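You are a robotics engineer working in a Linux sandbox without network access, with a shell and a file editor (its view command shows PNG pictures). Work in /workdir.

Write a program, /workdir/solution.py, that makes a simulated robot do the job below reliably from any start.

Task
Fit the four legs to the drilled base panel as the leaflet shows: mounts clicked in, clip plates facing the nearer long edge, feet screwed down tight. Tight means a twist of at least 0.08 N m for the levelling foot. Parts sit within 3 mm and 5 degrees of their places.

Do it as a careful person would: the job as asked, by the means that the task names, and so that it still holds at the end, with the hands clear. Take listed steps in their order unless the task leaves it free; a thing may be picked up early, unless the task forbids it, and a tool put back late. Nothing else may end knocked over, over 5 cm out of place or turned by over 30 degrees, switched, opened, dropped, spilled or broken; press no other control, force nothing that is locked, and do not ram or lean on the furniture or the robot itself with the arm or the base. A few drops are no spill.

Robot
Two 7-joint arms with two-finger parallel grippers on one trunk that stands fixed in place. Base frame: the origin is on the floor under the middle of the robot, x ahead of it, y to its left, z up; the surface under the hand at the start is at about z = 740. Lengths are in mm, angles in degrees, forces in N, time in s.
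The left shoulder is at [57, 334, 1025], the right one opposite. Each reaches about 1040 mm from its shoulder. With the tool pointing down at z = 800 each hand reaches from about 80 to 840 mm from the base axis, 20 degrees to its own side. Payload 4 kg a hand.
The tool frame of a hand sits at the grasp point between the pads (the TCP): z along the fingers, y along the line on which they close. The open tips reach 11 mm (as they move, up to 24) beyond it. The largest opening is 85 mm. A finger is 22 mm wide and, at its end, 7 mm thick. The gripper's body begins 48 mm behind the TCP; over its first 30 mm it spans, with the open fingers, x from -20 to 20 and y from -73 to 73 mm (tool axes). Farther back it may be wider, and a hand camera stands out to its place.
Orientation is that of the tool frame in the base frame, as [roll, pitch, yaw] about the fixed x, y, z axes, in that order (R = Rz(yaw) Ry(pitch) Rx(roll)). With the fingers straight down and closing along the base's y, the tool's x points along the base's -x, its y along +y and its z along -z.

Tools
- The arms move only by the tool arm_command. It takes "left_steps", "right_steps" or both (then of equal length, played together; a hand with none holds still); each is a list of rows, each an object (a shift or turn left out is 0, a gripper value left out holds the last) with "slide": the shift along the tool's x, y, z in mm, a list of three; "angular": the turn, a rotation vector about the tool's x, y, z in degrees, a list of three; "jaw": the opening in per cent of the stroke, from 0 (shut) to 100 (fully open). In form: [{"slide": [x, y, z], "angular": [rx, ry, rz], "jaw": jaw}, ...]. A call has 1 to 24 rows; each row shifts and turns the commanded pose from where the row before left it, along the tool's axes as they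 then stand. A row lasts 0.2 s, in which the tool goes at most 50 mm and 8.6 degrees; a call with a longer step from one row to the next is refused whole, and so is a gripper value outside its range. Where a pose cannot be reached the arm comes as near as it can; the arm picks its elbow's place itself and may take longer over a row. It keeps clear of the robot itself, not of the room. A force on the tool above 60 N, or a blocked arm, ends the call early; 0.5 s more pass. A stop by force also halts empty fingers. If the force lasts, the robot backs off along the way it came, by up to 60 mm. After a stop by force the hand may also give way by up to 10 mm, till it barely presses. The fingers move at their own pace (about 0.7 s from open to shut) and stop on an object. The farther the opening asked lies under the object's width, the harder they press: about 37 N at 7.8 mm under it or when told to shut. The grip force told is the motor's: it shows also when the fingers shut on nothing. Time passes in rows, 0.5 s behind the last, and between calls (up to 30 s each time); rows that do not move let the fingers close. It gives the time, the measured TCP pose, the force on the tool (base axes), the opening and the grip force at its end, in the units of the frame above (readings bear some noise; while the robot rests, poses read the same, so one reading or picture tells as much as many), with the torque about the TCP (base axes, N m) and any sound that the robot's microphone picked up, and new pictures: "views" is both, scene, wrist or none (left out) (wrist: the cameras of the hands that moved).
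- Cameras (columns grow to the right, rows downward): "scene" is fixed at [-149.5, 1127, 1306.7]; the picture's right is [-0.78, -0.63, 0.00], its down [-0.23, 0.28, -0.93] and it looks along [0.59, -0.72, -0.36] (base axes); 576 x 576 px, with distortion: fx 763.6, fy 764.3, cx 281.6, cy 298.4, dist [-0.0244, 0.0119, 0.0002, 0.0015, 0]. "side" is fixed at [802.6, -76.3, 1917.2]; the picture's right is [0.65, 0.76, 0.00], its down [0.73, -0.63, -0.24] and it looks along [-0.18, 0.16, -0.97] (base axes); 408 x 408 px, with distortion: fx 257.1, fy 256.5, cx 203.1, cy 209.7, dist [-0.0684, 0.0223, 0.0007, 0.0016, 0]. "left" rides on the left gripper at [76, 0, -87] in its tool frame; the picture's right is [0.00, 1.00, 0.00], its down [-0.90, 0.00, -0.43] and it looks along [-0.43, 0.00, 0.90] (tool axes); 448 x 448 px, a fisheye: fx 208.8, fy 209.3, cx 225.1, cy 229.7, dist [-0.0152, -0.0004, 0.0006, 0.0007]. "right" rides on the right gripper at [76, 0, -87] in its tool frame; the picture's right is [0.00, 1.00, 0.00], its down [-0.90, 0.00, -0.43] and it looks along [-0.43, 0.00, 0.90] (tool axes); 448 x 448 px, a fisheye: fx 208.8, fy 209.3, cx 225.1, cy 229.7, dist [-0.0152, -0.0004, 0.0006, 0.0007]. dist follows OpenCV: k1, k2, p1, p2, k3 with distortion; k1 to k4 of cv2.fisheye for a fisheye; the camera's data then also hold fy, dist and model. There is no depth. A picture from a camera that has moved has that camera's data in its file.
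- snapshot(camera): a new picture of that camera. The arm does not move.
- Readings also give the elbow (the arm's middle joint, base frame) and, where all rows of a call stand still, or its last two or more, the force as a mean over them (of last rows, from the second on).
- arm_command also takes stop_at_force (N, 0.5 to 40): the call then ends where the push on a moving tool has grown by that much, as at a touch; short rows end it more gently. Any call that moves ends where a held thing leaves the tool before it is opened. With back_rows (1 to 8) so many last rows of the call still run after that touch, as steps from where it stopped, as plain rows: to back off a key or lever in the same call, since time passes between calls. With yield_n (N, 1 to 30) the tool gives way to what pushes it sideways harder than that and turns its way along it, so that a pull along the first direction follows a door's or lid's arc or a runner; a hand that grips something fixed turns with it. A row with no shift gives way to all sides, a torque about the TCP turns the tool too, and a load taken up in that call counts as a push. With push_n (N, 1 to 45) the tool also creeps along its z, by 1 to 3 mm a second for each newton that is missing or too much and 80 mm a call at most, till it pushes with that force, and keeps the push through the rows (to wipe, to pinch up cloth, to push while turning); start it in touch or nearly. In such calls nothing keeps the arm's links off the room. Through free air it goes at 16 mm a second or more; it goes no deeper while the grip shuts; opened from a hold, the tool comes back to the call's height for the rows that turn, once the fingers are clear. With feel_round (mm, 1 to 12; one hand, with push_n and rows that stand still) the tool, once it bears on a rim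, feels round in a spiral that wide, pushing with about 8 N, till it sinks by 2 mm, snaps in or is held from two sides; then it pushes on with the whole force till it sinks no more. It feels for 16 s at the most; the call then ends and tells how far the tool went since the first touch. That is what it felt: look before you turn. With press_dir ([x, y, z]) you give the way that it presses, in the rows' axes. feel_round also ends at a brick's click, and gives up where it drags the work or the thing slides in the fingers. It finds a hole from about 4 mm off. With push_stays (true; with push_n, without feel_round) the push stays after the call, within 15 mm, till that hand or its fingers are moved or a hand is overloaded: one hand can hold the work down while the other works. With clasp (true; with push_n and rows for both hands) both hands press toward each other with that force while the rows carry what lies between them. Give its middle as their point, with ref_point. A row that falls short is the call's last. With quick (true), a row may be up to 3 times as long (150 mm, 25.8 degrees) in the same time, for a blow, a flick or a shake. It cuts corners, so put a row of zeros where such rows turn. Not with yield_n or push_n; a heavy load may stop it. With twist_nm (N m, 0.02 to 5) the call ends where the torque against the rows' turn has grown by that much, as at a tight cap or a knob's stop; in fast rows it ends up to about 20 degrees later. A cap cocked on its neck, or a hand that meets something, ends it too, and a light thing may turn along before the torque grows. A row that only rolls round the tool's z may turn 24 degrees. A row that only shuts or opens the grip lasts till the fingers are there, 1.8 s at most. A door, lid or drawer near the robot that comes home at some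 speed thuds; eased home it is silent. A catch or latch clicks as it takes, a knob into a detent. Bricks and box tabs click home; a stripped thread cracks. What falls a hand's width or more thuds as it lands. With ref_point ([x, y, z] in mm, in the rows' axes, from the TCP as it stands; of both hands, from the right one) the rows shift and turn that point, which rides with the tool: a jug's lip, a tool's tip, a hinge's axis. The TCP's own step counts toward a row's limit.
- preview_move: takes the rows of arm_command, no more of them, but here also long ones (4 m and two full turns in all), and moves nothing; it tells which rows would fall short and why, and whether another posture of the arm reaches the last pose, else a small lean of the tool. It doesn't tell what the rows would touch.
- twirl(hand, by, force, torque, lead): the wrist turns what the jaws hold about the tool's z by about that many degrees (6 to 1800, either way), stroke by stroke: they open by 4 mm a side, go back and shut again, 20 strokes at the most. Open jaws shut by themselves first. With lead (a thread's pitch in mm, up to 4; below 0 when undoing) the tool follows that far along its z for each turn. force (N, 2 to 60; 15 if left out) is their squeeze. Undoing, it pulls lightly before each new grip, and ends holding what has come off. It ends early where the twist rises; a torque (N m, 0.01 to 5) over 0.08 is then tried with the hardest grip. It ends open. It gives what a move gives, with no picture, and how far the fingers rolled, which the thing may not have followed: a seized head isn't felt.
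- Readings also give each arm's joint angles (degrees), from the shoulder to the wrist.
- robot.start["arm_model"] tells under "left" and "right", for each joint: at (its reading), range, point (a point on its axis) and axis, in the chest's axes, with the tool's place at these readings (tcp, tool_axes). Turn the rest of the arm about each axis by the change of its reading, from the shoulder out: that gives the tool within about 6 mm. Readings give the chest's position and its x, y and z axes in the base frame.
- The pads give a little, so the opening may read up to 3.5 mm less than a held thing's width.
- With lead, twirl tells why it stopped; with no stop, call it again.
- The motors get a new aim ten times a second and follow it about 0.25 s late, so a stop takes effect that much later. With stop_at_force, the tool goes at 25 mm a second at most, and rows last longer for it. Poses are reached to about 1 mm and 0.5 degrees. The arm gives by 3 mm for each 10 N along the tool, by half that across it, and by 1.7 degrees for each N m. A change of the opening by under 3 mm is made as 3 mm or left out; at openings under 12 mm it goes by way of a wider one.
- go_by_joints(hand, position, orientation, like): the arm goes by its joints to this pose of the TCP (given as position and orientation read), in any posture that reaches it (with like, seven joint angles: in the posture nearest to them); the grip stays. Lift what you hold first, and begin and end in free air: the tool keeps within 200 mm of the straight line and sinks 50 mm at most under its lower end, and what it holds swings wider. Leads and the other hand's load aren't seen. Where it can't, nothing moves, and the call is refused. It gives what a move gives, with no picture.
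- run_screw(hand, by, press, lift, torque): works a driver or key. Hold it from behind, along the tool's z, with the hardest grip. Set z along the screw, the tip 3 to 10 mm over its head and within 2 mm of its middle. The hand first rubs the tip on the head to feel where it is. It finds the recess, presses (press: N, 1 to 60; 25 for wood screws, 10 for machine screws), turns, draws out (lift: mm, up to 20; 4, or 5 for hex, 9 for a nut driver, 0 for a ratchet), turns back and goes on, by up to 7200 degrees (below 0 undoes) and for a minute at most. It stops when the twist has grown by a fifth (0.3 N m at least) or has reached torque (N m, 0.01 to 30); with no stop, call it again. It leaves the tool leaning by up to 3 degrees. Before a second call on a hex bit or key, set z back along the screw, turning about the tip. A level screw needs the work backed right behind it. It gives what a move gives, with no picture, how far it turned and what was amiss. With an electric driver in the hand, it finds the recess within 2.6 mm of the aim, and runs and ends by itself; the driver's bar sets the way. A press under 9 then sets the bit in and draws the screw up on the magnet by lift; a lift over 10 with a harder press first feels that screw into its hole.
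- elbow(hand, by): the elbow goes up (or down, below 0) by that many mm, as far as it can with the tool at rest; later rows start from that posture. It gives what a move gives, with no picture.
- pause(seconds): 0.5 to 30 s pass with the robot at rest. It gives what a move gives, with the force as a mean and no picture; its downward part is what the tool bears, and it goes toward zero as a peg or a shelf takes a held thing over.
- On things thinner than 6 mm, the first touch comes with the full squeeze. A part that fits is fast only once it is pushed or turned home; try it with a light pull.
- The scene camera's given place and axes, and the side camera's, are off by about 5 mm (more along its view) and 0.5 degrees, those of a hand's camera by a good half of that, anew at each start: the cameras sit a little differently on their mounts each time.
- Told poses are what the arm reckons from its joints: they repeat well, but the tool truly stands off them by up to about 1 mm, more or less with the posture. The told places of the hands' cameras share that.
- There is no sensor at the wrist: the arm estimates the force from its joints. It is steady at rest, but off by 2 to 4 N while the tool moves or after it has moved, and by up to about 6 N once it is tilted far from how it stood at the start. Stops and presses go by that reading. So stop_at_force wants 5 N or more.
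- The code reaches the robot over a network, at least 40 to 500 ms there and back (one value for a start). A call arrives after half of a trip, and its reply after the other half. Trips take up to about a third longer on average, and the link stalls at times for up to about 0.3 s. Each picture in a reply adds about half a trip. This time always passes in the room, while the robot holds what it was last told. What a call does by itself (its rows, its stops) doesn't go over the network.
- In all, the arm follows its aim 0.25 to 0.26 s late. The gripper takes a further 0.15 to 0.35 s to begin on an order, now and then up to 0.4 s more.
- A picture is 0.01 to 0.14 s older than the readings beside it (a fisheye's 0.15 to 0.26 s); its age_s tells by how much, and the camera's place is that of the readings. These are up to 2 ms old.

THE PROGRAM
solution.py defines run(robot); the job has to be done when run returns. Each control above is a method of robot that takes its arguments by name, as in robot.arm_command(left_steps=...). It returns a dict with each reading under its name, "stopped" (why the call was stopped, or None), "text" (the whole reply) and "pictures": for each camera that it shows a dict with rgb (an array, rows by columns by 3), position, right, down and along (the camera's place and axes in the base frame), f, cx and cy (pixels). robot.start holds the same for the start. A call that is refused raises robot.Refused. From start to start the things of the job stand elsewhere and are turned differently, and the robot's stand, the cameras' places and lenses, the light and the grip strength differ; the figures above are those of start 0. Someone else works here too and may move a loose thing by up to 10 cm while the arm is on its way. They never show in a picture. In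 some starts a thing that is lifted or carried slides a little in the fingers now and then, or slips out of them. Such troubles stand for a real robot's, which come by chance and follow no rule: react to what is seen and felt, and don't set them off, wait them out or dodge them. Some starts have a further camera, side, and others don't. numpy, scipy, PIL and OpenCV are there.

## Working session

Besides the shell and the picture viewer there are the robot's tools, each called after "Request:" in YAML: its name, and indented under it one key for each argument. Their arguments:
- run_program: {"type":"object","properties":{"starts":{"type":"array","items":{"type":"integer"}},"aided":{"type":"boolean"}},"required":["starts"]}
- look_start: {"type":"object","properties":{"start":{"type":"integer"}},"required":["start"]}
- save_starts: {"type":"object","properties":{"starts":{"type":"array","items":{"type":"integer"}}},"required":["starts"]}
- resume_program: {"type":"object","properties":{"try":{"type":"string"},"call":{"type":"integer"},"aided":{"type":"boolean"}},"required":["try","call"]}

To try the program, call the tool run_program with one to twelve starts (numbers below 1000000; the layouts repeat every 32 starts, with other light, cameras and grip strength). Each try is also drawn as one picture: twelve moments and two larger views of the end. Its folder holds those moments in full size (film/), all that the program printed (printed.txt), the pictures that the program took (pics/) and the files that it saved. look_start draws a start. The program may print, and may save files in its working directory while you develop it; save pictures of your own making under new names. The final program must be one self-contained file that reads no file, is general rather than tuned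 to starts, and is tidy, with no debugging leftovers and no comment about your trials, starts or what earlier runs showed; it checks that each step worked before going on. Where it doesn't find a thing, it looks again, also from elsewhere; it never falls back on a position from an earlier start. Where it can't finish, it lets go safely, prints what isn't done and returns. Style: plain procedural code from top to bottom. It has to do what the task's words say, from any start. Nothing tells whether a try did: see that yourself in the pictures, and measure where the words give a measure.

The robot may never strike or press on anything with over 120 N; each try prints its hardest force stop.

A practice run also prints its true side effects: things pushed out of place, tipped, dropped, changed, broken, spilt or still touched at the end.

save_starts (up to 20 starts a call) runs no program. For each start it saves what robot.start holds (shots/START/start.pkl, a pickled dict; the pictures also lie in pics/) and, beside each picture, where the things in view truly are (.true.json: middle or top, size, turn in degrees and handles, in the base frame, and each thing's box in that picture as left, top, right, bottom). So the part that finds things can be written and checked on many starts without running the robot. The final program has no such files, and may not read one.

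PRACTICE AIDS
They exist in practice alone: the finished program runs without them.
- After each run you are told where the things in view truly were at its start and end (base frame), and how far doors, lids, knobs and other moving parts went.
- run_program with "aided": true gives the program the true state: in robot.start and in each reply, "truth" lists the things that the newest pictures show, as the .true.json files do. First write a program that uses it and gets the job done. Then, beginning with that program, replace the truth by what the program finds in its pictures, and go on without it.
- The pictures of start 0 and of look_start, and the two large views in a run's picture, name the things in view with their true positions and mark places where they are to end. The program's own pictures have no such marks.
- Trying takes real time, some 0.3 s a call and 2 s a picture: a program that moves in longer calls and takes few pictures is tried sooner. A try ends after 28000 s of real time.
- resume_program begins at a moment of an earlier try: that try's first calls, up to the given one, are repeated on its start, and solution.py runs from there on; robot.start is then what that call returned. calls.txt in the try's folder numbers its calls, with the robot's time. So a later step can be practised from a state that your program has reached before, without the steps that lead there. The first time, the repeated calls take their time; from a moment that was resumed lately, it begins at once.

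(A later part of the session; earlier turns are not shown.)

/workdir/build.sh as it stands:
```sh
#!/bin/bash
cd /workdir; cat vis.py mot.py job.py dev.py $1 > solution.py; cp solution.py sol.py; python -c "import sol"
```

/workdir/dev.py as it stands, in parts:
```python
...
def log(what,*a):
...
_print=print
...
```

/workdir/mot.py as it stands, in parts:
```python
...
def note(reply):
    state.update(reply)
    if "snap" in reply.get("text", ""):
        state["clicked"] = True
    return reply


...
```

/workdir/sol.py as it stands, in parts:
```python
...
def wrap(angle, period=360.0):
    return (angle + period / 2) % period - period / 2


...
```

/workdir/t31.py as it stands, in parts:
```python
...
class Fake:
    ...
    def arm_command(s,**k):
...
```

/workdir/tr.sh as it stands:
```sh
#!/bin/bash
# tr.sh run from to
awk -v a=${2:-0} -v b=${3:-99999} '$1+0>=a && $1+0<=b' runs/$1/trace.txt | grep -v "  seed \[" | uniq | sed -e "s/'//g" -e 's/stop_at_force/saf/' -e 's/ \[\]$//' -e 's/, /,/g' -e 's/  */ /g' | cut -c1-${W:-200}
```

View /workdir/runs/014_start17/film.png

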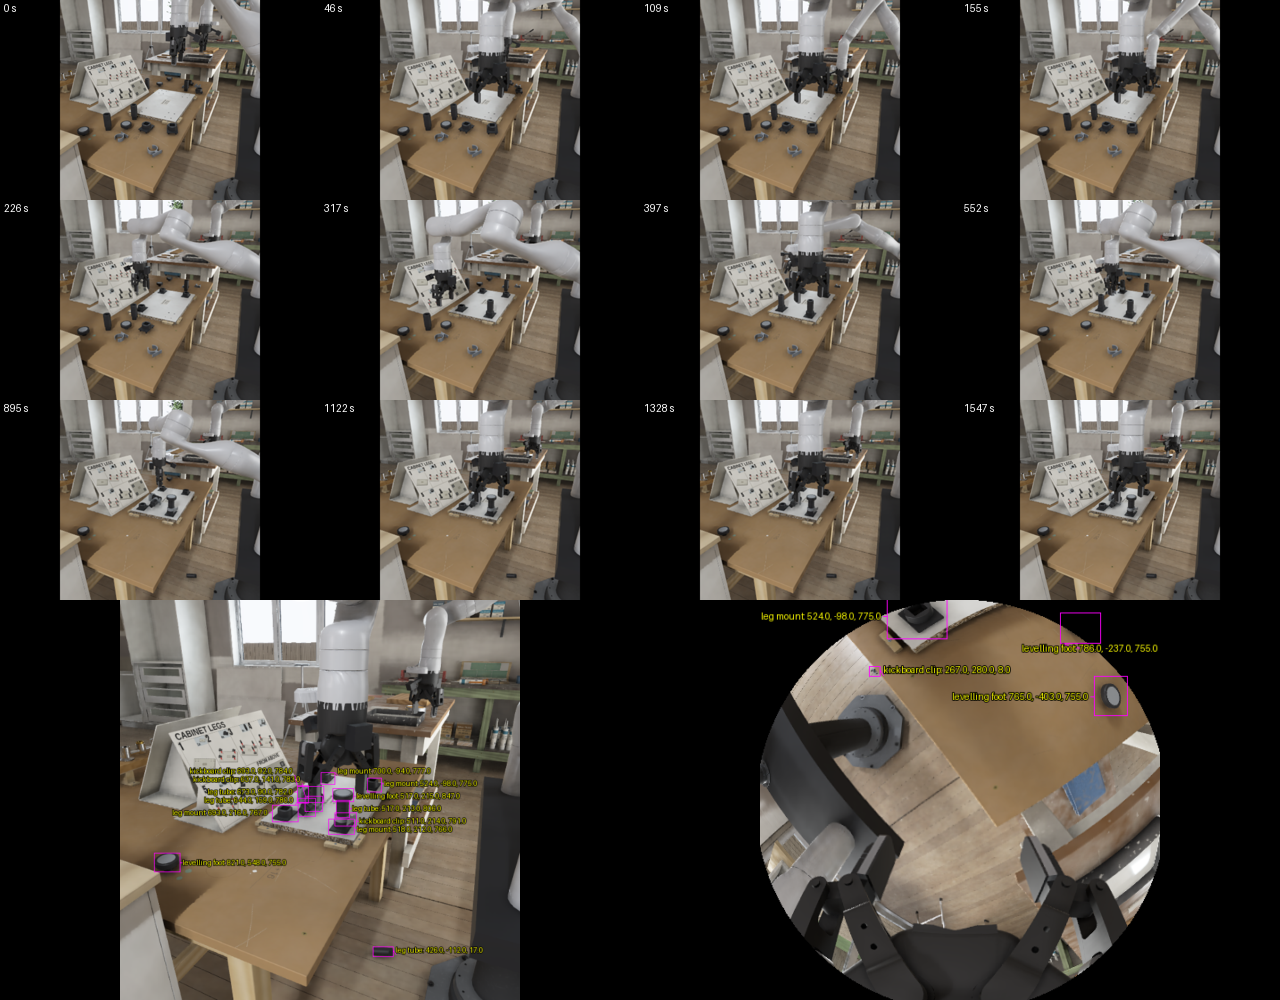

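```bash
cd /workdir && W=500 ./tr.sh 014_start17 645 800 | head -20; grep -h twirl runs/014*/trace.txt | sed -e "s/'//g" -e 's/, /,/g' | cut -c1-420 | head -60; awk '$2>640 && $2<800' runs/014_start17/calls.txt
```

```text
 645.0 l {push_n: 8} [516.3,230.0,874.8] [180.0,0.0,-119.8] F [0.1,-2.1,7.3] gap 53.6 q4 98.5 q7 56.2
 645.0 at [0.7,-0.4,88.4] y-134.8 t[0.0,-0.1]
 704.2 l twirl [516.6,229.9,872.9] [-179.4,0.6,-119.4] F [-0.2,-2.2,0.0] gap 66.4 q4 99.5 q7 55.0 [fingers rolled: 720.0,strokes: 6]
 759.5 l twirl [516.3,229.7,870.8] [-179.4,0.2,-64.1] F [0.2,-2.1,0.1] gap 66.4 q4 99.3 q7 5.7 [heard: thud,thud,stopped: the force on the tool passed its limit at 60 N (the readings are from after the stop); the commanded ,fingers rolled: 535.0,strokes: 6]
 761.0 l {} [516.1,229.8,914.9] [-179.4,0.2,-64.1] F [-0.1,-1.7,-1.0] gap 54.4 q4 95.9 q7 8.5 [heard: thud,thud,thud,thud]
 762.2 step foot near left 1
 766.7 #58 check
 766.7 seen foot [0.3,-0.9,14.7] y0.0 t[0.1,-0.0] 0.12
 766.7 plate after foot 10.0 0.27877122
 797.2 things 16 [(f,786,-236),(f,765,-403),(f,821,547),(f,517,211,100)]
 797.2 plan direct inf
 797.2 plan staging inf
 797.2 PRINT near left leg,foot: no foot was found that can be gripped
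 797.2 step foot near left 2
 667.6     l twirl [515.9,179.9,873.8] [-179.6,0.8,-120.1] F [-1.6,-0.2,0.1] gap 66.4 q4 94.1 q7 80.1 [fingers rolled: 720.0,strokes: 6]
 722.4     l twirl [515.7,179.3,870.2] [-179.1,0.4,-67.6] F [-0.5,0.2,1.0] gap 66.9 q4 94.6 q7 37.1 [fingers rolled: 535.0,strokes: 6,stopped: the twist at the wrist rose to the torque asked for]
 843.3     l twirl [694.6,180.0,871.9] [179.4,0.6,-74.5] F [-1.1,-0.2,0.5] gap 66.0 q4 46.8 q7 55.6 [fingers rolled: 720.0,strokes: 6]
 898.1     l twirl [694.1,179.1,868.2] [179.8,1.6,-20.8] F [-2.9,-0.2,0.7] gap 66.4 q4 45.9 q7 7.0 [fingers rolled: 535.0,strokes: 6,stopped: the twist at the wrist rose to the torque asked for]
1113.2     r twirl [517.9,-132.0,871.2] [-179.1,0.4,-90.2] F [-0.7,-1.0,1.5] gap 66.0 q4 92.4 q7 -99.4 [fingers rolled: 720.0,strokes: 5]
1168.6     r twirl [517.1,-131.8,867.6] [-178.9,0.3,-38.2] F [-1.3,-0.8,0.8] gap 66.4 q4 92.2 q7 -54.6 [fingers rolled: 541.0,strokes: 6,stopped: the twist at the wrist rose to the torque asked for]
1251.8     r twirl [692.8,-130.8,873.3] [179.9,0.8,-105.0] F [0.6,0.0,1.4] gap 65.6 q4 45.6 q7 -114.6 [fingers rolled: 720.0,strokes: 5]
1307.1     r twirl [692.1,-132.5,869.1] [-179.8,0.3,-50.9] F [0.6,-0.8,0.6] gap 66.4 q4 45.6 q7 -64.1 [fingers rolled: 526.0,strokes: 5,stopped: the twist at the wrist rose to the torque asked for]
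 695.4     l twirl [517.9,180.3,873.3] [-179.7,0.0,-120.6] F [-0.4,1.5,0.9] gap 65.7 q4 93.4 q7 78.5 [fingers rolled: 720.0,strokes: 6]
 750.3     l twirl [517.3,180.1,868.7] [179.8,0.5,-66.4] F [-1.2,0.9,0.5] gap 66.3 q4 93.3 q7 35.9 [fingers rolled: 525.0,strokes: 6,stopped: the twist at the wrist rose to the torque asked for]
 874.5     l twirl [694.6,178.7,873.2] [-179.2,0.8,-74.8] F [-0.4,0.9,1.0] gap 66.0 q4 49.0 q7 55.3 [fingers rolled: 720.0,strokes: 6]
 928.8     l twirl [693.6,177.1,870.0] [-178.5,0.3,-20.6] F [-0.5,0.4,0.4] gap 66.3 q4 48.9 q7 5.9 [fingers rolled: 535.0,strokes: 6,stopped: the twist at the wrist rose to the torque asked for]
1013.8     r twirl [515.9,-129.9,870.5] [-179.6,-0.4,-59.8] F [-0.4,1.0,-1.5] gap 65.7 q4 91.7 q7 -75.0 [fingers rolled: 720.0,strokes: 5]
1068.4     r twirl [514.8,-129.8,866.9] [180.0,0.1,-8.2] F [-2.1,0.9,-1.6] gap 66.3 q4 91.3 q7 -30.7 [fingers rolled: 545.0,strokes: 6,stopped: the twist at the wrist rose to the torque asked for]
1186.1     r twirl [692.7,-131.4,871.1] [179.8,0.0,-104.7] F [-1.8,0.5,-0.4] gap 66.0 q4 45.1 q7 -112.7 [fingers rolled: 720.0,strokes: 5]
1241.7     r twirl [692.0,-131.5,867.6] [-179.4,0.3,-50.5] F [-1.3,0.6,-0.8] gap 67.3 q4 46.5 q7 -63.1 [fingers rolled: 526.0,strokes: 5,stopped: the twist at the wrist rose to the torque asked for]
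 797.9     l twirl [516.8,180.0,872.3] [-179.8,0.3,-120.6] F [1.3,-0.4,0.8] gap 66.3 q4 93.8 q7 82.3 [fingers rolled: 720.0,strokes: 6]
 852.6     l twirl [516.6,179.9,867.3] [-179.8,0.3,-66.2] F [0.6,-0.5,-2.1] gap 66.9 q4 94.2 q7 37.0 [fingers rolled: 525.0,strokes: 6,stopped: the twist at the wrist rose to the torque asked for]
 980.9     l twirl [693.0,180.3,871.4] [-179.1,-0.4,-74.8] F [-0.1,0.1,-0.2] gap 65.7 q4 51.1 q7 56.1 [fingers rolled: 720.0,strokes: 6]
1035.9     l twirl [692.4,180.2,867.4] [-179.2,-1.2,-21.3] F [1.1,0.3,0.0] gap 66.3 q4 52.5 q7 7.2 [fingers rolled: 535.0,strokes: 6,stopped: the twist at the wrist rose to the torque asked for]
1122.0     r twirl [516.7,-128.8,870.8] [-179.9,-0.9,-59.5] F [1.7,-1.5,-1.9] gap 66.3 q4 91.2 q7 -75.2 [fingers rolled: 720.0,strokes: 5]
1176.0     r twirl [515.9,-129.0,867.3] [-179.7,-0.5,-5.5] F [1.4,-2.5,-1.7] gap 66.9 q4 91.7 q7 -28.7 [fingers rolled: 519.0,strokes: 6,stopped: the twist at the wrist rose to the torque asked for]
1297.4     r twirl [692.3,-129.1,872.4] [-179.9,0.2,-105.6] F [-2.3,-2.0,-2.0] gap 65.7 q4 45.5 q7 -114.2 [fingers rolled: 720.0,strokes: 5]
1352.0     r twirl [692.4,-130.5,868.1] [-178.9,0.4,-51.9] F [-0.2,-1.8,-0.3] gap 66.3 q4 47.2 q7 -64.5 [fingers rolled: 526.0,strokes: 5,stopped: the twist at the wrist rose to the torque asked for]
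 793.0     l twirl [518.7,180.4,874.1] [179.6,0.4,-120.1] F [0.1,0.0,-1.2] gap 65.5 q4 92.6 q7 80.2 [fingers rolled: 720.0,strokes: 6]
 849.0     l twirl [517.8,181.1,870.4] [179.9,0.4,-68.6] F [0.2,0.2,-0.8] gap 66.4 q4 93.5 q7 38.8 [fingers rolled: 525.0,strokes: 6,stopped: the twist at the wrist rose to the torque asked for]
 943.9     l twirl [693.2,179.8,871.1] [-179.7,0.1,-74.4] F [0.0,-0.2,-1.2] gap 66.1 q4 49.6 q7 55.5 [fingers rolled: 720.0,strokes: 6]
 998.4     l twirl [694.1,179.7,866.9] [-178.7,-0.1,-19.8] F [-1.3,0.1,-1.7] gap 66.9 q4 50.0 q7 5.4 [fingers rolled: 535.0,strokes: 6,stopped: the twist at the wrist rose to the torque asked for]
1080.4     r twirl [515.8,-128.9,871.5] [-179.6,0.6,-60.1] F [1.6,1.2,0.2] gap 65.5 q4 91.5 q7 -74.1 [fingers rolled: 720.0,strokes: 5]
1135.1     r twirl [515.2,-128.9,866.9] [-179.2,0.6,-6.1] F [0.5,0.6,-0.2] gap 65.2 q4 91.0 q7 -28.1 [fingers rolled: 519.0,strokes: 6,stopped: the twist at the wrist rose to the torque asked for]
1283.1     r twirl [690.9,-130.2,870.9] [179.7,0.3,-135.1] F [1.2,2.2,0.0] gap 65.2 q4 46.1 q7 -142.9 [fingers rolled: 720.0,strokes: 5]
1336.7     r twirl [691.7,-130.5,866.7] [179.8,1.1,-82.0] F [1.0,0.1,1.4] gap 66.4 q4 45.7 q7 -92.8 [fingers rolled: 522.0,strokes: 5,stopped: the twist at the wrist rose to the torque asked for]
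 704.2     l twirl [516.6,229.9,872.9] [-179.4,0.6,-119.4] F [-0.2,-2.2,0.0] gap 66.4 q4 99.5 q7 55.0 [fingers rolled: 720.0,strokes: 6]
 759.5     l twirl [516.3,229.7,870.8] [-179.4,0.2,-64.1] F [0.2,-2.1,0.1] gap 66.4 q4 99.3 q7 5.7 [heard: thud,thud,stopped: the force on the tool passed its limit at 60 N (the readings are from after the stop); the commanded ,fingers rolled: 535.0,strokes: 6]
 696.9     l twirl [517.0,180.0,873.2] [-179.7,0.3,-120.1] F [1.1,2.1,-0.3] gap 66.0 q4 93.9 q7 83.0 [fingers rolled: 720.0,strokes: 6]
 751.7     l twirl [516.7,180.0,868.8] [-178.9,-0.6,-68.2] F [1.7,-0.2,-0.6] gap 66.0 q4 95.5 q7 39.0 [fingers rolled: 534.0,strokes: 6,stopped: the twist at the wrist rose to the torque asked for]
 874.6     l twirl [693.7,178.5,873.9] [-179.4,0.9,-74.7] F [1.5,-0.4,-0.3] gap 66.5 q4 48.9 q7 57.0 [fingers rolled: 720.0,strokes: 6]
 929.3     l twirl [693.3,178.0,869.5] [-178.8,0.5,-22.4] F [1.2,0.3,-0.3] gap 66.5 q4 48.8 q7 8.3 [fingers rolled: 534.0,strokes: 6,stopped: the twist at the wrist rose to the torque asked for]
1014.1     r twirl [515.2,-128.7,871.7] [179.4,-0.1,-60.1] F [-1.6,-0.8,0.6] gap 65.5 q4 90.6 q7 -75.1 [fingers rolled: 720.0,strokes: 5]
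1069.3     r twirl [516.1,-128.2,867.8] [178.8,1.3,-7.8] F [-1.4,-0.4,0.7] gap 66.5 q4 88.9 q7 -30.9 [fingers rolled: 544.0,strokes: 6,stopped: the twist at the wrist rose to the torque asked for]
1185.6     r twirl [691.2,-130.5,872.1] [179.7,0.6,-105.1] F [-0.8,-0.2,-0.8] gap 66.5 q4 45.8 q7 -113.2 [fingers rolled: 720.0,strokes: 5]
1239.2     r twirl [692.0,-131.6,868.0] [179.8,1.5,-50.6] F [-0.6,-1.3,-1.2] gap 66.7 q4 43.9 q7 -63.1 [fingers rolled: 526.0,strokes: 5,stopped: the twist at the wrist rose to the torque asked for]
289 641.4 s arm_command
290 642.8 s arm_command
291 645.0 s arm_command
292 704.2 s twirl
293 759.5 s twirl
294 761.0 s arm_command
295 762.2 s arm_command
296 766.7 s arm_command
297 766.8 s snapshot
298 772.7 s arm_command
299 775.1 s arm_command
300 775.2 s snapshot
301 777.7 s arm_command
302 777.8 s snapshot
303 783.4 s arm_command
304 784.7 s arm_command
305 784.8 s snapshot
306 789.3 s arm_command
307 789.4 s snapshot
308 794.8 s arm_command
309 794.9 s snapshot
310 797.2 s arm_command
311 797.3 s snapshot
```

```bash
cd /workdir && cat > x_tw.py <<'E'

def brief(r,h='left'):
    _print(r['time'],r[h+'_position'],r[h+'_orientation'],'F',r[h+'_wrist_force'],'T',r[h+'_ft_torque'],'gap',r[h+'_finger_gap'],r[h+'_finger_force'],[l[:300] for l in r['text'].split('\n') if not l.startswith(('left_','right_','time','chest','truth','left j','right j'))])
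    return r
def _run(robot):
    note(robot.start); log('start',robot)
    brief(robot.twirl(hand='left', by=720, force=20, torque=0.15, lead=4))
    brief(robot.pause(seconds=2))
E
./build.sh x_tw.py; cat runs/014_start17/printed.txt | head -3; ls runs/014_start17/film; grep -h "force on the tool passed" runs/*/trace.txt | cut -c1-200
```

```text
near left leg, foot: no foot was found that can be gripped
near left leg, foot: no foot was found that can be gripped
near left leg, foot: no foot was found that can be gripped
00_0s.png
01_46s.png
02_109s.png
03_155s.png
04_226s.png
05_317s.png
06_397s.png
07_552s.png
08_895s.png
09_1122s.png
10_1328s.png
11_1547s.png
 759.5     l twirl [516.3, 229.7, 870.8] [-179.4, 0.2, -64.1] F [0.2, -2.1, 0.1] gap 66.4 q4 99.3 q7 5.7 ['heard: thud, thud', 'stopped: the force on the tool passed its limit at 60 N (the readings ar
```

Request:
resume_program:
  try: "014_start17"
  call: 292
  aided: true

```text
start 17: the program ran to its end; ended at 762 s after 2 calls; force stops 1, the hardest at 60 N; side effects: wl tube1 on the floor; wl clip1 on the floor; wl foot0 is still touched; picture: runs/015_start17/film.png
truly, at the start (base frame, mm): leg tube middle [686.0, 321.0, 782.0], turned -65.0 degrees; kickboard clip middle [475.0, 520.0, 748.0], turned -118.0 degrees; leg tube middle [557.0, -218.0, 782.0], turned -180.0 degrees; kickboard clip middle [497.0, -356.0, 748.0], turned -180.0 degrees; leg tube middle [747.0, 463.0, 782.0], turned 29.0 degrees; kickboard clip middle [649.0, 500.0, 748.0], turned -14.0 degrees; leg tube middle [847.0, -136.0, 782.0], turned 160.0 degrees; kickboard clip middle [578.0, -284.0, 748.0], turned 89.0 degrees; leg mount middle [460.0, 346.0, 757.0], turned -68.0 degrees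; levelling foot middle [672.0, 420.0, 755.0], turned 96.0 degrees; leg mount middle [459.0, -224.0, 757.0], turned 109.0 degrees; levelling foot middle [765.0, -403.0, 755.0], turned -76.0 degrees; leg mount middle [578.0, 386.0, 757.0], turned -96.0 degrees; levelling foot middle [821.0, 548.0, 755.0], turned -46.0 degrees; leg mount middle [575.0, -379.0, 757.0], turned -175.0 degrees; levelling foot middle [786.0, -237.0, 755.0], turned -161.0 degrees
truly, at the end (base frame, mm): leg tube middle [519.0, 214.0, 806.0], turned -179.0 degrees; kickboard clip middle [512.0, 215.0, 791.0], turned -100.0 degrees; leg tube middle [340.0, 2.0, 19.0], turned 140.0 degrees; kickboard clip middle [365.0, 26.0, 22.0], turned -41.0 degrees; leg tube middle [644.0, 159.0, 780.0], turned 1.0 degrees; kickboard clip middle [637.0, 141.0, 783.0], turned -155.0 degrees; leg tube middle [673.0, 90.0, 782.0], turned -104.0 degrees; kickboard clip middle [693.0, 92.0, 784.0], turned 52.0 degrees; leg mount middle [693.0, 216.0, 767.0], turned 91.0 degrees; levelling foot middle [522.0, 216.0, 848.0], turned 146.0 degrees; leg mount middle [700.0, -94.0, 777.0], turned 91.0 degrees; levelling foot middle [765.0, -403.0, 755.0], turned -76.0 degrees; leg mount middle [518.0, 212.0, 766.0], turned -89.0 degrees; levelling foot middle [821.0, 548.0, 755.0], turned -46.0 degrees; leg mount middle [524.0, -98.0, 775.0], turned -89.0 degrees; levelling foot middle [786.0, -237.0, 755.0], turned -161.0 degrees
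759.5 [515.9, 229.7, 870.6] [-179.4, 0.2, -64.1] F [0.2, -2.1, 0.1] T [0.2, -0.03, 0.04] gap 66.4 0.0 ['heard: thud, thud', 'stops so far: 1, the hardest at 60 N', 'stopped: the force on the tool passed its limit at 60 N (the readings are from after the stop); the commanded pose is now the measured one', 'fingers rolled: 535.0', 'strokes: 6']
762.1 [516.0, 229.9, 870.4] [-179.4, 0.2, -64.1] F [-0.2, -2.2, 0.6] T [0.23, -0.06, 0.07] gap 54.4 0.8 ['heard: thud, thud', 'stops so far: 1, the hardest at 60 N']
```

```bash
cd /workdir && cat > x_tw0.py <<'E'

def brief(r,h='left'):
    ft=[(t['centre'],t['yaw']) for t in (r.get('truth') or []) if t['name'] in('levelling foot','leg tube') and t['centre'][2]>800 and t['centre'][0]<600 and t['centre'][1]>100]
    _print(r['time'],r[h+'_position'],r[h+'_orientation'],'F',r[h+'_wrist_force'],'T',r[h+'_ft_torque'],'gap',r[h+'_finger_gap'],r[h+'_finger_force'],[l[:200] for l in r['text'].split('\n') if not l.startswith(('left_','right_','time','chest','truth','left j','right j','stops so'))],ft)
    return r
E
cat x_tw0.py > x_tw.py; cat >> x_tw.py <<'E'
def _run(robot):
    note(robot.start); log('start',robot)
    brief(robot.twirl(hand='left', by=720, force=20, lead=4))
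    brief(robot.arm_command(left_steps=[{}]*3,views='wrist'))
    brief(robot.arm_command(left_steps=[{'jaw':51/0.85}]))
    brief(robot.arm_command(left_steps=[{}]*3,views='wrist'))
    for i in range(8):
        brief(robot.arm_command(left_steps=[{'angular':[0,0,0.5]}]*2+[{}]*3,views='wrist'))
    brief(robot.arm_command(left_steps=[{'jaw':66/0.85}],views='wrist'))
E
./build.sh x_tw.py
```

```text
(no output)
```

Request:
resume_program:
  try: "014_start17"
  call: 292
  aided: true

```text
start 17: the program ran to its end; ended at 788 s after 13 calls; force stops 0; side effects: none; picture: runs/016_start17/film.png
truly, at the start (base frame, mm): leg tube middle [686.0, 321.0, 782.0], turned -65.0 degrees; kickboard clip middle [475.0, 520.0, 748.0], turned -118.0 degrees; leg tube middle [557.0, -218.0, 782.0], turned -180.0 degrees; kickboard clip middle [497.0, -356.0, 748.0], turned -180.0 degrees; leg tube middle [747.0, 463.0, 782.0], turned 29.0 degrees; kickboard clip middle [649.0, 500.0, 748.0], turned -14.0 degrees; leg tube middle [847.0, -136.0, 782.0], turned 160.0 degrees; kickboard clip middle [578.0, -284.0, 748.0], turned 89.0 degrees; leg mount middle [460.0, 346.0, 757.0], turned -68.0 degrees; levelling foot middle [672.0, 420.0, 755.0], turned 96.0 degrees; leg mount middle [459.0, -224.0, 757.0], turned 109.0 degrees; levelling foot middle [765.0, -403.0, 755.0], turned -76.0 degrees; leg mount middle [578.0, 386.0, 757.0], turned -96.0 degrees; levelling foot middle [821.0, 548.0, 755.0], turned -46.0 degrees; leg mount middle [575.0, -379.0, 757.0], turned -175.0 degrees; levelling foot middle [786.0, -237.0, 755.0], turned -161.0 degrees
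truly, at the end (base frame, mm): leg tube middle [518.0, 231.0, 804.0], turned 178.0 degrees; kickboard clip middle [512.0, 231.0, 789.0], turned -91.0 degrees; leg tube middle [516.0, -80.0, 804.0], turned -90.0 degrees; kickboard clip middle [510.0, -79.0, 789.0], turned -91.0 degrees; leg tube middle [694.0, 229.0, 804.0], turned -91.0 degrees; kickboard clip middle [701.0, 229.0, 789.0], turned 89.0 degrees; leg tube middle [692.0, -80.0, 804.0], turned 180.0 degrees; kickboard clip middle [699.0, -79.0, 789.0], turned 90.0 degrees; leg mount middle [694.0, 229.0, 764.0], turned 90.0 degrees; levelling foot middle [518.0, 231.0, 845.0], turned 143.0 degrees; leg mount middle [692.0, -81.0, 764.0], turned 90.0 degrees; levelling foot middle [765.0, -403.0, 755.0], turned -76.0 degrees; leg mount middle [518.0, 231.0, 764.0], turned -90.0 degrees; levelling foot middle [821.0, 548.0, 755.0], turned -46.0 degrees; leg mount middle [516.0, -79.0, 764.0], turned -90.0 degrees; levelling foot middle [786.0, -237.0, 755.0], turned -161.0 degrees
769.4 [515.1, 230.3, 868.6] [-179.7, -0.4, -17.1] F [0.2, -1.5, -1.3] T [0.2, 0.02, 0.07] gap 66.4 0.0 ['fingers rolled: 536.0', 'strokes: 7', 'stopped: it turns too hard, or the strokes slip, at about 1.57 N m'] [([518.0, 231.0, 804.0], 178.0), ([518.0, 231.0, 845.0], 143.0)]
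770.6 [515.1, 230.3, 868.7] [-179.7, -0.4, -17.1] F [0.2, -1.6, -1.4] T [0.22, 0.01, 0.07] gap 66.4 0.1 [] [([518.0, 231.0, 804.0], 178.0), ([518.0, 231.0, 845.0], 143.0)]
772.1 [515.2, 230.3, 868.9] [-179.7, -0.4, -17.1] F [0.3, -1.4, -1.2] T [0.21, 0.01, 0.08] gap 54.1 18.1 [] [([518.0, 230.0, 804.0], 178.0), ([518.0, 230.0, 845.0], 143.0)]
773.4 [515.2, 230.3, 868.9] [-179.7, -0.4, -17.1] F [0.3, -1.6, -1.1] T [0.24, 0.02, 0.08] gap 54.1 18.0 [] [([518.0, 230.0, 804.0], 178.0), ([518.0, 230.0, 845.0], 143.0)]
775.1 [515.2, 230.4, 868.9] [-179.7, -0.4, -17.9] F [0.4, -1.7, -1.7] T [0.14, -0.01, 0.21] gap 54.1 18.0 [] [([518.0, 230.0, 804.0], 178.0), ([518.0, 230.0, 845.0], 142.0)]
776.8 [515.3, 230.4, 868.9] [-179.7, -0.4, -18.7] F [0.7, -1.0, -1.6] T [0.09, 0.05, 0.2] gap 54.1 17.4 [] [([518.0, 230.0, 804.0], 177.0), ([518.0, 230.0, 845.0], 141.0)]
778.4 [515.3, 230.5, 868.9] [-179.7, -0.4, -19.2] F [0.9, -0.7, -1.2] T [-0.03, 0.02, 0.32] gap 54.1 17.8 [] [([518.0, 230.0, 804.0], 176.0), ([518.0, 230.0, 845.0], 141.0)]
780.1 [515.4, 230.8, 868.8] [-179.9, -0.4, -20.2] F [0.3, -1.4, -0.9] T [0.06, -0.03, 0.56] gap 54.1 17.6 [] [([518.0, 230.0, 804.0], 175.0), ([518.0, 230.0, 845.0], 140.0)]
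781.8 [515.2, 230.8, 868.7] [-179.8, -0.1, -21.1] F [0.5, -1.5, -1.0] T [0.18, 0.06, 0.58] gap 54.1 17.2 [] [([518.0, 230.0, 804.0], 175.0), ([518.0, 230.0, 845.0], 140.0)]
783.5 [515.3, 231.0, 868.7] [-179.8, -0.1, -21.9] F [1.1, -1.6, -1.5] T [0.2, 0.05, 0.66] gap 53.6 17.7 [] [([518.0, 230.0, 804.0], 175.0), ([518.0, 230.0, 845.0], 140.0)]
785.2 [515.5, 230.4, 868.8] [-179.6, 0.0, -23.0] F [0.3, 0.5, -1.1] T [0.23, -0.06, 0.61] gap 53.6 16.9 [] [([518.0, 230.0, 804.0], 176.0), ([518.0, 230.0, 845.0], 140.0)]
786.9 [515.3, 230.5, 868.8] [-179.5, 0.0, -24.2] F [-0.9, -1.0, -0.3] T [0.2, -0.12, 0.57] gap 53.6 17.2 [] [([518.0, 230.0, 804.0], 176.0), ([518.0, 230.0, 846.0], 140.0)]
788.2 [515.3, 230.5, 868.9] [-179.5, 0.0, -24.7] F [-0.8, -1.8, -0.3] T [0.24, -0.16, 0.12] gap 66.9 0.0 [] [([518.0, 231.0, 804.0], 178.0), ([518.0, 231.0, 845.0], 143.0)]
```

```bash
cd /workdir && cat x_tw0.py > x_tw.py; cat >> x_tw.py <<'E'
def _run(robot):
    note(robot.start); log('start',robot)
    brief(robot.twirl(hand='left', by=490, force=20, torque=0.08, lead=4))
    brief(robot.arm_command(left_steps=[{'jaw':51/0.85}]))
    brief(robot.arm_command(left_steps=[{}]*3,views='wrist'))
    for i in range(22):
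        r=brief(robot.arm_command(left_steps=[{'angular':[0,0,1],'slide':[0,0,4/360]}]*(5 if i<5 else 2)+[{}]*2,views='wrist'))
        if r['left_ft_torque'][2]>0.45: break
    for i in range(4):
        r=brief(robot.arm_command(left_steps=[{'angular':[0,0,-1]}]*2+[{}]*2,views='wrist'))
    brief(robot.arm_command(left_steps=[{'jaw':66/0.85}],views='wrist'))
E
./build.sh x_tw.py
```

```text
(no output)
```

Request:
resume_program:
  try: "014_start17"
  call: 292
  aided: true

```text
start 17: the program ran to its end; ended at 795 s after 29 calls; force stops 0; side effects: none; picture: runs/017_start17/film.png
truly, at the start (base frame, mm): leg tube middle [686.0, 321.0, 782.0], turned -65.0 degrees; kickboard clip middle [475.0, 520.0, 748.0], turned -118.0 degrees; leg tube middle [557.0, -218.0, 782.0], turned -180.0 degrees; kickboard clip middle [497.0, -356.0, 748.0], turned -180.0 degrees; leg tube middle [747.0, 463.0, 782.0], turned 29.0 degrees; kickboard clip middle [649.0, 500.0, 748.0], turned -14.0 degrees; leg tube middle [847.0, -136.0, 782.0], turned 160.0 degrees; kickboard clip middle [578.0, -284.0, 748.0], turned 89.0 degrees; leg mount middle [460.0, 346.0, 757.0], turned -68.0 degrees; levelling foot middle [672.0, 420.0, 755.0], turned 96.0 degrees; leg mount middle [459.0, -224.0, 757.0], turned 109.0 degrees; levelling foot middle [765.0, -403.0, 755.0], turned -76.0 degrees; leg mount middle [578.0, 386.0, 757.0], turned -96.0 degrees; levelling foot middle [821.0, 548.0, 755.0], turned -46.0 degrees; leg mount middle [575.0, -379.0, 757.0], turned -175.0 degrees; levelling foot middle [786.0, -237.0, 755.0], turned -161.0 degrees
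truly, at the end (base frame, mm): leg tube middle [516.0, 230.0, 804.0], turned -178.0 degrees; kickboard clip middle [510.0, 230.0, 789.0], turned -90.0 degrees; leg tube middle [517.0, -80.0, 804.0], turned -91.0 degrees; kickboard clip middle [511.0, -80.0, 789.0], turned -90.0 degrees; leg tube middle [692.0, 230.0, 804.0], turned -91.0 degrees; kickboard clip middle [699.0, 230.0, 789.0], turned 90.0 degrees; leg tube middle [693.0, -79.0, 804.0], turned -180.0 degrees; kickboard clip middle [700.0, -79.0, 789.0], turned 90.0 degrees; leg mount middle [692.0, 230.0, 764.0], turned 90.0 degrees; levelling foot middle [516.0, 230.0, 845.0], turned 146.0 degrees; leg mount middle [693.0, -80.0, 764.0], turned 90.0 degrees; levelling foot middle [765.0, -403.0, 755.0], turned -76.0 degrees; leg mount middle [516.0, 230.0, 764.0], turned -90.0 degrees; levelling foot middle [821.0, 548.0, 755.0], turned -46.0 degrees; leg mount middle [517.0, -80.0, 764.0], turned -90.0 degrees; levelling foot middle [786.0, -237.0, 755.0], turned -161.0 degrees
.0 [] [([516.0, 230.0, 804.0], 178.0), ([516.0, 229.0, 846.0], 157.0)]
775.5 [515.6, 228.8, 869.2] [-179.0, 1.4, -110.3] F [2.0, -2.7, 0.1] T [0.25, 0.11, 0.21] gap 53.6 17.2 [] [([516.0, 230.0, 804.0], 178.0), ([516.0, 229.0, 846.0], 155.0)]
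777.0 [515.6, 229.0, 869.2] [-179.0, 1.5, -112.3] F [1.4, -4.7, -0.5] T [0.37, -0.03, 0.19] gap 53.6 18.1 [] [([516.0, 230.0, 804.0], 178.0), ([516.0, 229.0, 846.0], 153.0)]
778.5 [515.6, 229.2, 869.2] [-179.0, 1.4, -114.1] F [1.3, -3.0, 0.0] T [0.2, -0.27, 0.08] gap 53.6 17.8 [] [([516.0, 230.0, 804.0], 178.0), ([516.0, 229.0, 846.0], 151.0)]
780.0 [515.5, 229.3, 869.1] [-179.0, 1.3, -116.1] F [1.3, -3.6, 0.2] T [0.17, -0.38, 0.15] gap 53.6 18.0 [] [([516.0, 230.0, 804.0], 177.0), ([516.0, 229.0, 846.0], 149.0)]
781.5 [515.2, 229.0, 869.1] [-179.0, 1.6, -118.3] F [2.2, -4.2, 0.4] T [0.26, -0.29, 0.2] gap 53.6 17.3 [] [([516.0, 230.0, 804.0], 177.0), ([516.0, 229.0, 846.0], 147.0)]
783.0 [515.4, 228.7, 869.1] [-179.2, 1.7, -120.1] F [2.3, -3.8, 0.1] T [0.11, -0.26, 0.22] gap 53.6 17.2 [] [([516.0, 229.0, 804.0], 177.0), ([516.0, 229.0, 846.0], 145.0)]
784.5 [515.4, 228.6, 869.1] [-179.2, 1.7, -122.1] F [3.4, -3.1, -0.9] T [0.04, -0.24, 0.17] gap 53.6 17.7 [] [([516.0, 229.0, 804.0], 177.0), ([516.0, 229.0, 846.0], 143.0)]
785.9 [515.7, 228.8, 869.1] [-179.3, 1.5, -124.0] F [2.4, -2.6, -1.5] T [-0.07, -0.45, 0.37] gap 53.6 17.3 [] [([516.0, 230.0, 804.0], 177.0), ([516.0, 229.0, 846.0], 141.0)]
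787.4 [515.6, 228.9, 869.1] [-179.4, 1.7, -125.5] F [3.4, -2.3, -1.4] T [0.12, -0.17, 0.54] gap 54.1 17.7 [] [([516.0, 229.0, 804.0], 176.0), ([516.0, 229.0, 846.0], 140.0)]
788.9 [515.6, 228.8, 869.1] [-179.5, 1.6, -124.1] F [3.4, -1.9, -1.6] T [0.03, -0.07, 0.14] gap 54.1 17.5 [] [([516.0, 229.0, 804.0], 177.0), ([516.0, 229.0, 846.0], 142.0)]
790.4 [515.6, 228.6, 869.2] [-179.5, 1.7, -122.7] F [1.7, -2.7, -1.5] T [0.02, 0.01, 0.05] gap 54.1 18.0 [] [([516.0, 229.0, 804.0], 179.0), ([516.0, 229.0, 846.0], 143.0)]
791.9 [515.6, 229.0, 869.1] [-179.5, 1.6, -120.5] F [0.0, -2.6, -0.3] T [0.2, -0.14, 0.12] gap 54.1 17.8 [] [([516.0, 230.0, 804.0], -179.0), ([516.0, 229.0, 846.0], 145.0)]
793.4 [515.2, 228.7, 869.2] [-179.2, 1.7, -118.7] F [1.2, -1.6, -0.3] T [0.3, -0.32, 0.03] gap 54.1 17.6 [] [([516.0, 229.0, 804.0], -177.0), ([515.0, 229.0, 846.0], 147.0)]
794.7 [515.2, 228.6, 869.2] [-179.5, 1.3, -118.7] F [-0.5, -2.5, -0.6] T [0.28, -0.14, 0.07] gap 65.6 0.0 [] [([516.0, 230.0, 804.0], -178.0), ([516.0, 230.0, 845.0], 146.0)]
```

```bash
cd /workdir && head -16 runs/017_start17/printed.txt | cut -c1-250; cat x_tw0.py > x_tw.py; cat >> x_tw.py <<'E'
def _run(robot):
    note(robot.start); log('start',robot)
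    brief(robot.twirl(hand='left', by=720, force=6, torque=0.08, lead=4))
    brief(robot.arm_command(left_steps=[{}]*3,views='wrist'))
    brief(robot.twirl(hand='left', by=60, force=6, torque=0.08, lead=4))
    brief(robot.arm_command(left_steps=[{}]*3,views='wrist'))
    brief(robot.arm_command(left_steps=[{'jaw':51/0.85}]))
    for i in range(5):
        r=brief(robot.arm_command(left_steps=[{'angular':[0,0,-1]}]*3+[{}]*2,views='wrist'))
    brief(robot.arm_command(left_steps=[{'jaw':66/0.85}],views='wrist'))
E
./build.sh x_tw.py
```

```text
750.5 [514.9, 229.6, 869.2] [-178.6, 0.7, -69.5] F [0.8, -1.8, -0.6] T [0.18, 0.05, 0.05] gap 66.4 0.0 ['fingers rolled: 490.0', 'strokes: 5'] [([516.0, 230.0, 804.0], 179.0), ([516.0, 230.0, 846.0], -164.0)]
751.9 [515.0, 229.6, 869.2] [-178.6, 0.7, -69.5] F [0.8, -1.7, 1.9] T [0.19, 0.07, 0.05] gap 54.1 18.2 [] [([516.0, 230.0, 804.0], 179.0), ([516.0, 230.0, 846.0], -164.0)]
753.1 [515.0, 229.6, 869.2] [-178.6, 0.7, -69.5] F [0.8, -1.7, 2.0] T [0.17, 0.08, 0.05] gap 54.1 17.9 [] [([516.0, 230.0, 804.0], 179.0), ([516.0, 230.0, 846.0], -164.0)]
755.2 [515.1, 229.5, 869.2] [-178.6, 0.8, -74.6] F [-0.1, -2.8, 2.3] T [0.44, -0.09, 0.08] gap 54.1 17.9 [] [([516.0, 230.0, 804.0], 178.0), ([516.0, 229.0, 846.0], -169.0)]
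757.3 [515.1, 229.6, 869.2] [-178.6, 0.8, -79.5] F [0.7, -1.8, 0.9] T [0.15, 0.05, -0.01] gap 54.1 17.4 [] [([516.0, 230.0, 804.0], 178.0), ([516.0, 230.0, 846.0], -174.0)]
759.4 [515.1, 229.5, 869.2] [-178.6, 0.9, -84.2] F [-0.1, -1.2, 0.0] T [0.08, -0.08, 0.02] gap 54.1 18.3 [] [([516.0, 230.0, 804.0], 178.0), ([516.0, 229.0, 846.0], -179.0)]
761.5 [515.3, 229.2, 869.2] [-178.8, 1.2, -89.3] F [0.9, -2.9, -0.4] T [0.14, -0.14, 0.02] gap 54.1 17.6 [] [([516.0, 230.0, 804.0], 178.0), ([516.0, 229.0, 846.0], 176.0)]
763.6 [514.8, 229.2, 869.2] [-178.6, 1.2, -94.2] F [1.8, -0.9, -0.6] T [0.11, -0.12, 0.07] gap 54.1 18.1 [] [([516.0, 230.0, 804.0], 179.0), ([515.0, 229.0, 846.0], 171.0)]
765.1 [515.6, 228.8, 869.3] [-179.0, 1.4, -96.6] F [1.1, -2.6, -0.6] T [0.06, -0.12, 0.06] gap 53.6 17.6 [] [([516.0, 230.0, 804.0], 178.0), ([516.0, 229.0, 846.0], 169.0)]
766.6 [515.6, 228.9, 869.3] [-178.9, 1.3, -98.3] F [0.4, -1.2, -0.3] T [-0.05, -0.03, 0.1] gap 53.6 17.8 [] [([516.0, 230.0, 804.0], 178.0), ([516.0, 229.0, 846.0], 167.0)]
768.1 [515.6, 229.0, 869.3] [-178.9, 1.2, -100.6] F [0.8, -0.6, -1.3] T [0.1, -0.27, 0.2] gap 53.6 18.1 [] [([516.0, 230.0, 804.0], 178.0), ([516.0, 229.0, 846.0], 165.0)]
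769.6 [515.5, 229.0, 869.3] [-178.9, 1.3, -102.3] F [-1.2, -1.1, -1.7] T [0.08, -0.31, 0.11] gap 53.6 17.9 [] [([516.0, 230.0, 804.0], 178.0), ([516.0, 229.0, 846.0], 163.0)]
771.0 [515.7, 228.9, 869.2] [-179.0, 1.4, -104.3] F [-1.1, -1.2, -2.0] T [0.09, -0.21, 0.04] gap 53.6 17.4 [] [([516.0, 230.0, 804.0], 178.0), ([516.0, 229.0, 846.0], 161.0)]
772.5 [515.2, 228.8, 869.3] [-178.8, 1.5, -106.4] F [2.2, -2.4, -0.6] T [0.11, -0.16, 0.14] gap 53.6 17.9 [] [([516.0, 230.0, 804.0], 178.0), ([516.0, 229.0, 846.0], 159.0)]
774.0 [515.5, 228.9, 869.2] [-179.0, 1.4, -108.4] F [2.7, -2.7, 0.3] T [0.23, -0.17, 0.28] gap 53.6 18.0 [] [([516.0, 230.0, 804.0], 178.0), ([516.0, 229.0, 846.0], 157.0)]
775.5 [515.6, 228.8, 869.2] [-179.0, 1.4, -110.3] F [2.0, -2.7, 0.1] T [0.25, 0.11, 0.21] gap 53.6 17.2 [] [([516.0, 230.0, 804.0], 178.0), ([516.0, 229.0, 846.0], 155.0)]
```

Request:
resume_program:
  try: "014_start17"
  call: 292
  aided: true

```text
start 17: the program ran to its end; ended at 784 s after 11 calls; force stops 0; side effects: none; picture: runs/018_start17/film.png
truly, at the start (base frame, mm): leg tube middle [686.0, 321.0, 782.0], turned -65.0 degrees; kickboard clip middle [475.0, 520.0, 748.0], turned -118.0 degrees; leg tube middle [557.0, -218.0, 782.0], turned -180.0 degrees; kickboard clip middle [497.0, -356.0, 748.0], turned -180.0 degrees; leg tube middle [747.0, 463.0, 782.0], turned 29.0 degrees; kickboard clip middle [649.0, 500.0, 748.0], turned -14.0 degrees; leg tube middle [847.0, -136.0, 782.0], turned 160.0 degrees; kickboard clip middle [578.0, -284.0, 748.0], turned 89.0 degrees; leg mount middle [460.0, 346.0, 757.0], turned -68.0 degrees; levelling foot middle [672.0, 420.0, 755.0], turned 96.0 degrees; leg mount middle [459.0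, -224.0, 757.0], turned 109.0 degrees; levelling foot middle [765.0, -403.0, 755.0], turned -76.0 degrees; leg mount middle [578.0, 386.0, 757.0], turned -96.0 degrees; levelling foot middle [821.0, 548.0, 755.0], turned -46.0 degrees; leg mount middle [575.0, -379.0, 757.0], turned -175.0 degrees; levelling foot middle [786.0, -237.0, 755.0], turned -161.0 degrees
truly, at the end (base frame, mm): leg tube middle [517.0, 230.0, 804.0], turned -178.0 degrees; kickboard clip middle [510.0, 230.0, 789.0], turned -90.0 degrees; leg tube middle [517.0, -80.0, 804.0], turned -91.0 degrees; kickboard clip middle [510.0, -80.0, 789.0], turned -90.0 degrees; leg tube middle [693.0, 230.0, 804.0], turned -91.0 degrees; kickboard clip middle [699.0, 230.0, 789.0], turned 90.0 degrees; leg tube middle [693.0, -80.0, 804.0], turned 180.0 degrees; kickboard clip middle [699.0, -79.0, 789.0], turned 90.0 degrees; leg mount middle [693.0, 230.0, 764.0], turned 90.0 degrees; levelling foot middle [517.0, 230.0, 846.0], turned 157.0 degrees; leg mount middle [692.0, -80.0, 764.0], turned 90.0 degrees; levelling foot middle [765.0, -403.0, 755.0], turned -76.0 degrees; leg mount middle [517.0, 230.0, 764.0], turned -90.0 degrees; levelling foot middle [821.0, 548.0, 755.0], turned -46.0 degrees; leg mount middle [516.0, -80.0, 764.0], turned -90.0 degrees; levelling foot middle [786.0, -237.0, 755.0], turned -161.0 degrees
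759.0 [514.8, 230.0, 868.6] [-179.2, -0.1, -54.2] F [-0.3, -2.1, -0.4] T [0.23, -0.2, 0.06] gap 66.4 0.0 ['fingers rolled: 509.0', 'strokes: 6', 'stopped: the twist at the wrist rose to the torque asked for'] [([516.0, 230.0, 804.0], -180.0), ([516.0, 230.0, 845.0], 150.0)]
760.2 [514.8, 230.0, 868.6] [-179.2, -0.1, -54.2] F [-0.3, -2.2, -0.4] T [0.24, -0.21, 0.06] gap 66.4 0.1 [] [([516.0, 230.0, 804.0], -180.0), ([516.0, 230.0, 845.0], 150.0)]
772.0 [515.2, 230.1, 869.1] [-179.0, -0.1, -61.6] F [-0.3, -1.9, 0.0] T [0.27, -0.08, 0.12] gap 66.4 0.0 ['fingers rolled: 2.0', 'strokes: 2', 'stopped: the twist at the wrist rose to the torque asked for'] [([517.0, 230.0, 804.0], 178.0), ([517.0, 230.0, 845.0], 143.0)]
773.3 [515.3, 230.1, 869.1] [-179.0, -0.1, -61.6] F [-0.4, -1.9, 0.0] T [0.27, -0.09, 0.11] gap 66.4 0.1 [] [([517.0, 230.0, 804.0], 178.0), ([517.0, 230.0, 845.0], 143.0)]
774.6 [515.6, 230.0, 869.3] [-179.0, -0.1, -61.6] F [-0.5, -2.0, 0.1] T [0.27, -0.09, 0.12] gap 54.1 17.3 [] [([517.0, 230.0, 804.0], 178.0), ([516.0, 230.0, 846.0], 143.0)]
776.2 [515.6, 230.2, 869.2] [-179.1, -0.2, -58.9] F [-0.1, -2.3, -0.5] T [0.31, -0.14, 0.03] gap 54.1 17.7 [] [([517.0, 230.0, 804.0], -179.0), ([516.0, 230.0, 846.0], 146.0)]
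777.9 [515.7, 230.2, 869.2] [-179.2, -0.2, -56.1] F [0.6, -1.7, -0.7] T [0.21, -0.13, -0.01] gap 54.1 17.2 [] [([517.0, 230.0, 804.0], -177.0), ([516.0, 230.0, 845.0], 148.0)]
779.6 [515.7, 230.2, 869.3] [-179.2, -0.3, -53.1] F [0.2, -1.9, -1.2] T [0.13, -0.05, -0.15] gap 54.1 17.9 [] [([517.0, 230.0, 804.0], -177.0), ([516.0, 230.0, 846.0], 152.0)]
781.3 [515.8, 230.2, 869.3] [-179.3, -0.3, -50.0] F [-0.1, -2.7, -1.4] T [0.35, -0.1, -0.06] gap 54.1 17.3 [] [([517.0, 230.0, 804.0], -177.0), ([516.0, 230.0, 846.0], 155.0)]
783.0 [515.9, 230.2, 869.3] [-179.4, -0.3, -47.0] F [-0.5, -1.6, -1.0] T [0.14, -0.07, -0.06] gap 54.1 18.0 [] [([517.0, 230.0, 804.0], -177.0), ([516.0, 230.0, 846.0], 158.0)]
784.2 [515.9, 230.2, 869.4] [-179.4, -0.3, -46.5] F [-0.4, -1.6, -1.2] T [0.17, -0.09, 0.07] gap 65.9 0.0 [] [([517.0, 230.0, 804.0], -178.0), ([517.0, 230.0, 846.0], 157.0)]
```

```bash
cd /workdir && cat x_tw0.py > x_tw.py; cat >> x_tw.py <<'E'
def one(r):
    ft=[t for t in (r.get('truth') or []) if t['name'] in('levelling foot','leg tube') and t['centre'][2]>800 and t['centre'][0]<600 and t['centre'][1]>100]
    return f"{wrap(ft[1]['yaw']-ft[0]['yaw']):.0f}" if len(ft)==2 else '?'
def _run(robot):
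    note(robot.start); log('start',robot)
    robot.twirl(hand='left', by=480, force=20, lead=4)
    for i in range(30):
        r=robot.twirl(hand='left', by=120, force=20, torque=0.15, lead=4)
        t=r['text']; 
        _print(i,re.findall(r'rolled: (\S+)',t),re.findall(r'strokes: (\S+)',t),(r['stopped'] or '')[:25],'thud' in t,one(robot.arm_command(left_steps=[{}],views='wrist')),end=' | ')
        if 'thud' in t or 'force on' in t: break
        robot.twirl(hand='left', by=-30-i, force=20, lead=-4)
import re
E
./build.sh x_tw.py
```

```text
(no output)
```

Request:
resume_program:
  try: "014_start17"
  call: 292
  aided: true

```text
start 17: the program ran to its end; ended at 1067 s after 91 calls; force stops 0; side effects: none; picture: runs/019_start17/film.png
truly, at the start (base frame, mm): leg tube middle [686.0, 321.0, 782.0], turned -65.0 degrees; kickboard clip middle [475.0, 520.0, 748.0], turned -118.0 degrees; leg tube middle [557.0, -218.0, 782.0], turned -180.0 degrees; kickboard clip middle [497.0, -356.0, 748.0], turned -180.0 degrees; leg tube middle [747.0, 463.0, 782.0], turned 29.0 degrees; kickboard clip middle [649.0, 500.0, 748.0], turned -14.0 degrees; leg tube middle [847.0, -136.0, 782.0], turned 160.0 degrees; kickboard clip middle [578.0, -284.0, 748.0], turned 89.0 degrees; leg mount middle [460.0, 346.0, 757.0], turned -68.0 degrees; levelling foot middle [672.0, 420.0, 755.0], turned 96.0 degrees; leg mount middle [459.0, -224.0, 757.0], turned 109.0 degrees; levelling foot middle [765.0, -403.0, 755.0], turned -76.0 degrees; leg mount middle [578.0, 386.0, 757.0], turned -96.0 degrees; levelling foot middle [821.0, 548.0, 755.0], turned -46.0 degrees; leg mount middle [575.0, -379.0, 757.0], turned -175.0 degrees; levelling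 foot middle [786.0, -237.0, 755.0], turned -161.0 degrees
truly, at the end (base frame, mm): leg tube middle [518.0, 230.0, 804.0], turned 180.0 degrees; kickboard clip middle [512.0, 230.0, 789.0], turned -89.0 degrees; leg tube middle [517.0, -80.0, 804.0], turned -91.0 degrees; kickboard clip middle [510.0, -79.0, 789.0], turned -91.0 degrees; leg tube middle [694.0, 230.0, 804.0], turned -91.0 degrees; kickboard clip middle [701.0, 229.0, 789.0], turned 90.0 degrees; leg tube middle [693.0, -80.0, 804.0], turned 180.0 degrees; kickboard clip middle [699.0, -79.0, 789.0], turned 90.0 degrees; leg mount middle [694.0, 229.0, 764.0], turned 90.0 degrees; levelling foot middle [518.0, 230.0, 845.0], turned 144.0 degrees; leg mount middle [692.0, -80.0, 764.0], turned 90.0 degrees; levelling foot middle [765.0, -403.0, 755.0], turned -76.0 degrees; leg mount middle [518.0, 231.0, 764.0], turned -90.0 degrees; levelling foot middle [821.0, 548.0, 755.0], turned -46.0 degrees; leg mount middle [516.0, -79.0, 764.0], turned -90.0 degrees; levelling foot middle [786.0, -237.0, 755.0], turned -161.0 degrees
0 ['42.0'] ['2'] the twist at the wrist ro False -35 | 1 ['12.0'] ['2'] the twist at the wrist ro False -36 | 2 ['22.0'] ['2'] the twist at the wrist ro False -36 | 3 ['22.0'] ['2'] the twist at the wrist ro False -35 | 4 ['22.0'] ['2'] the twist at the wrist ro False -36 | 5 ['21.0'] ['2'] the twist at the wrist ro False -35 | 6 ['22.0'] ['2'] the twist at the wrist ro False -35 | 7 ['22.0'] ['2'] the twist at the wrist ro False -35 | 8 ['22.0'] ['2'] the twist at the wrist ro False -35 | 9 ['22.0'] ['2'] the twist at the wrist ro False -36 | 10 ['22.0'] ['2'] the twist at the wrist ro False -36 | 11 ['0.0'] ['0'] the jaws are shut, and ho False -36 | 12 ['0.0'] ['0'] the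 jaws are shut, and ho False -36 | 13 ['0.0'] ['0'] the jaws are shut, and ho False -36 | 14 ['0.0'] ['0'] the jaws are shut, and ho False -36 | 15 ['0.0'] ['0'] the jaws are shut, and ho False -36 | 16 ['0.0'] ['0'] the jaws are shut, and ho False -36 | 17 ['0.0'] ['0'] the jaws are shut, and ho False -36 | 18 ['0.0'] ['0'] the jaws are shut, and ho False -36 | 19 ['0.0'] ['0'] the jaws are shut, and ho False -36 | 20 ['0.0'] ['0'] the jaws are shut, and ho False -36 | 21 ['0.0'] ['0'] the jaws are shut, and ho False -36 | 22 ['0.0'] ['0'] the jaws are shut, and ho False -36 | 23 ['0.0'] ['0'] the jaws are shut, and ho False -36 | 24 ['0.0'] ['0'] the jaws are shut, and ho False -36 | 25 ['0.0'] ['0'] the jaws are shut, and ho False -36 | 26 ['0.0'] ['0'] the jaws are shut, and ho False -36 | 27 ['0.0'] ['0'] the jaws are shut, and ho False -36 | 28 ['0.0'] ['0'] the jaws are shut, and ho False -36 | 29 ['0.0'] ['0'] the jaws are shut, and ho False -36 |
```

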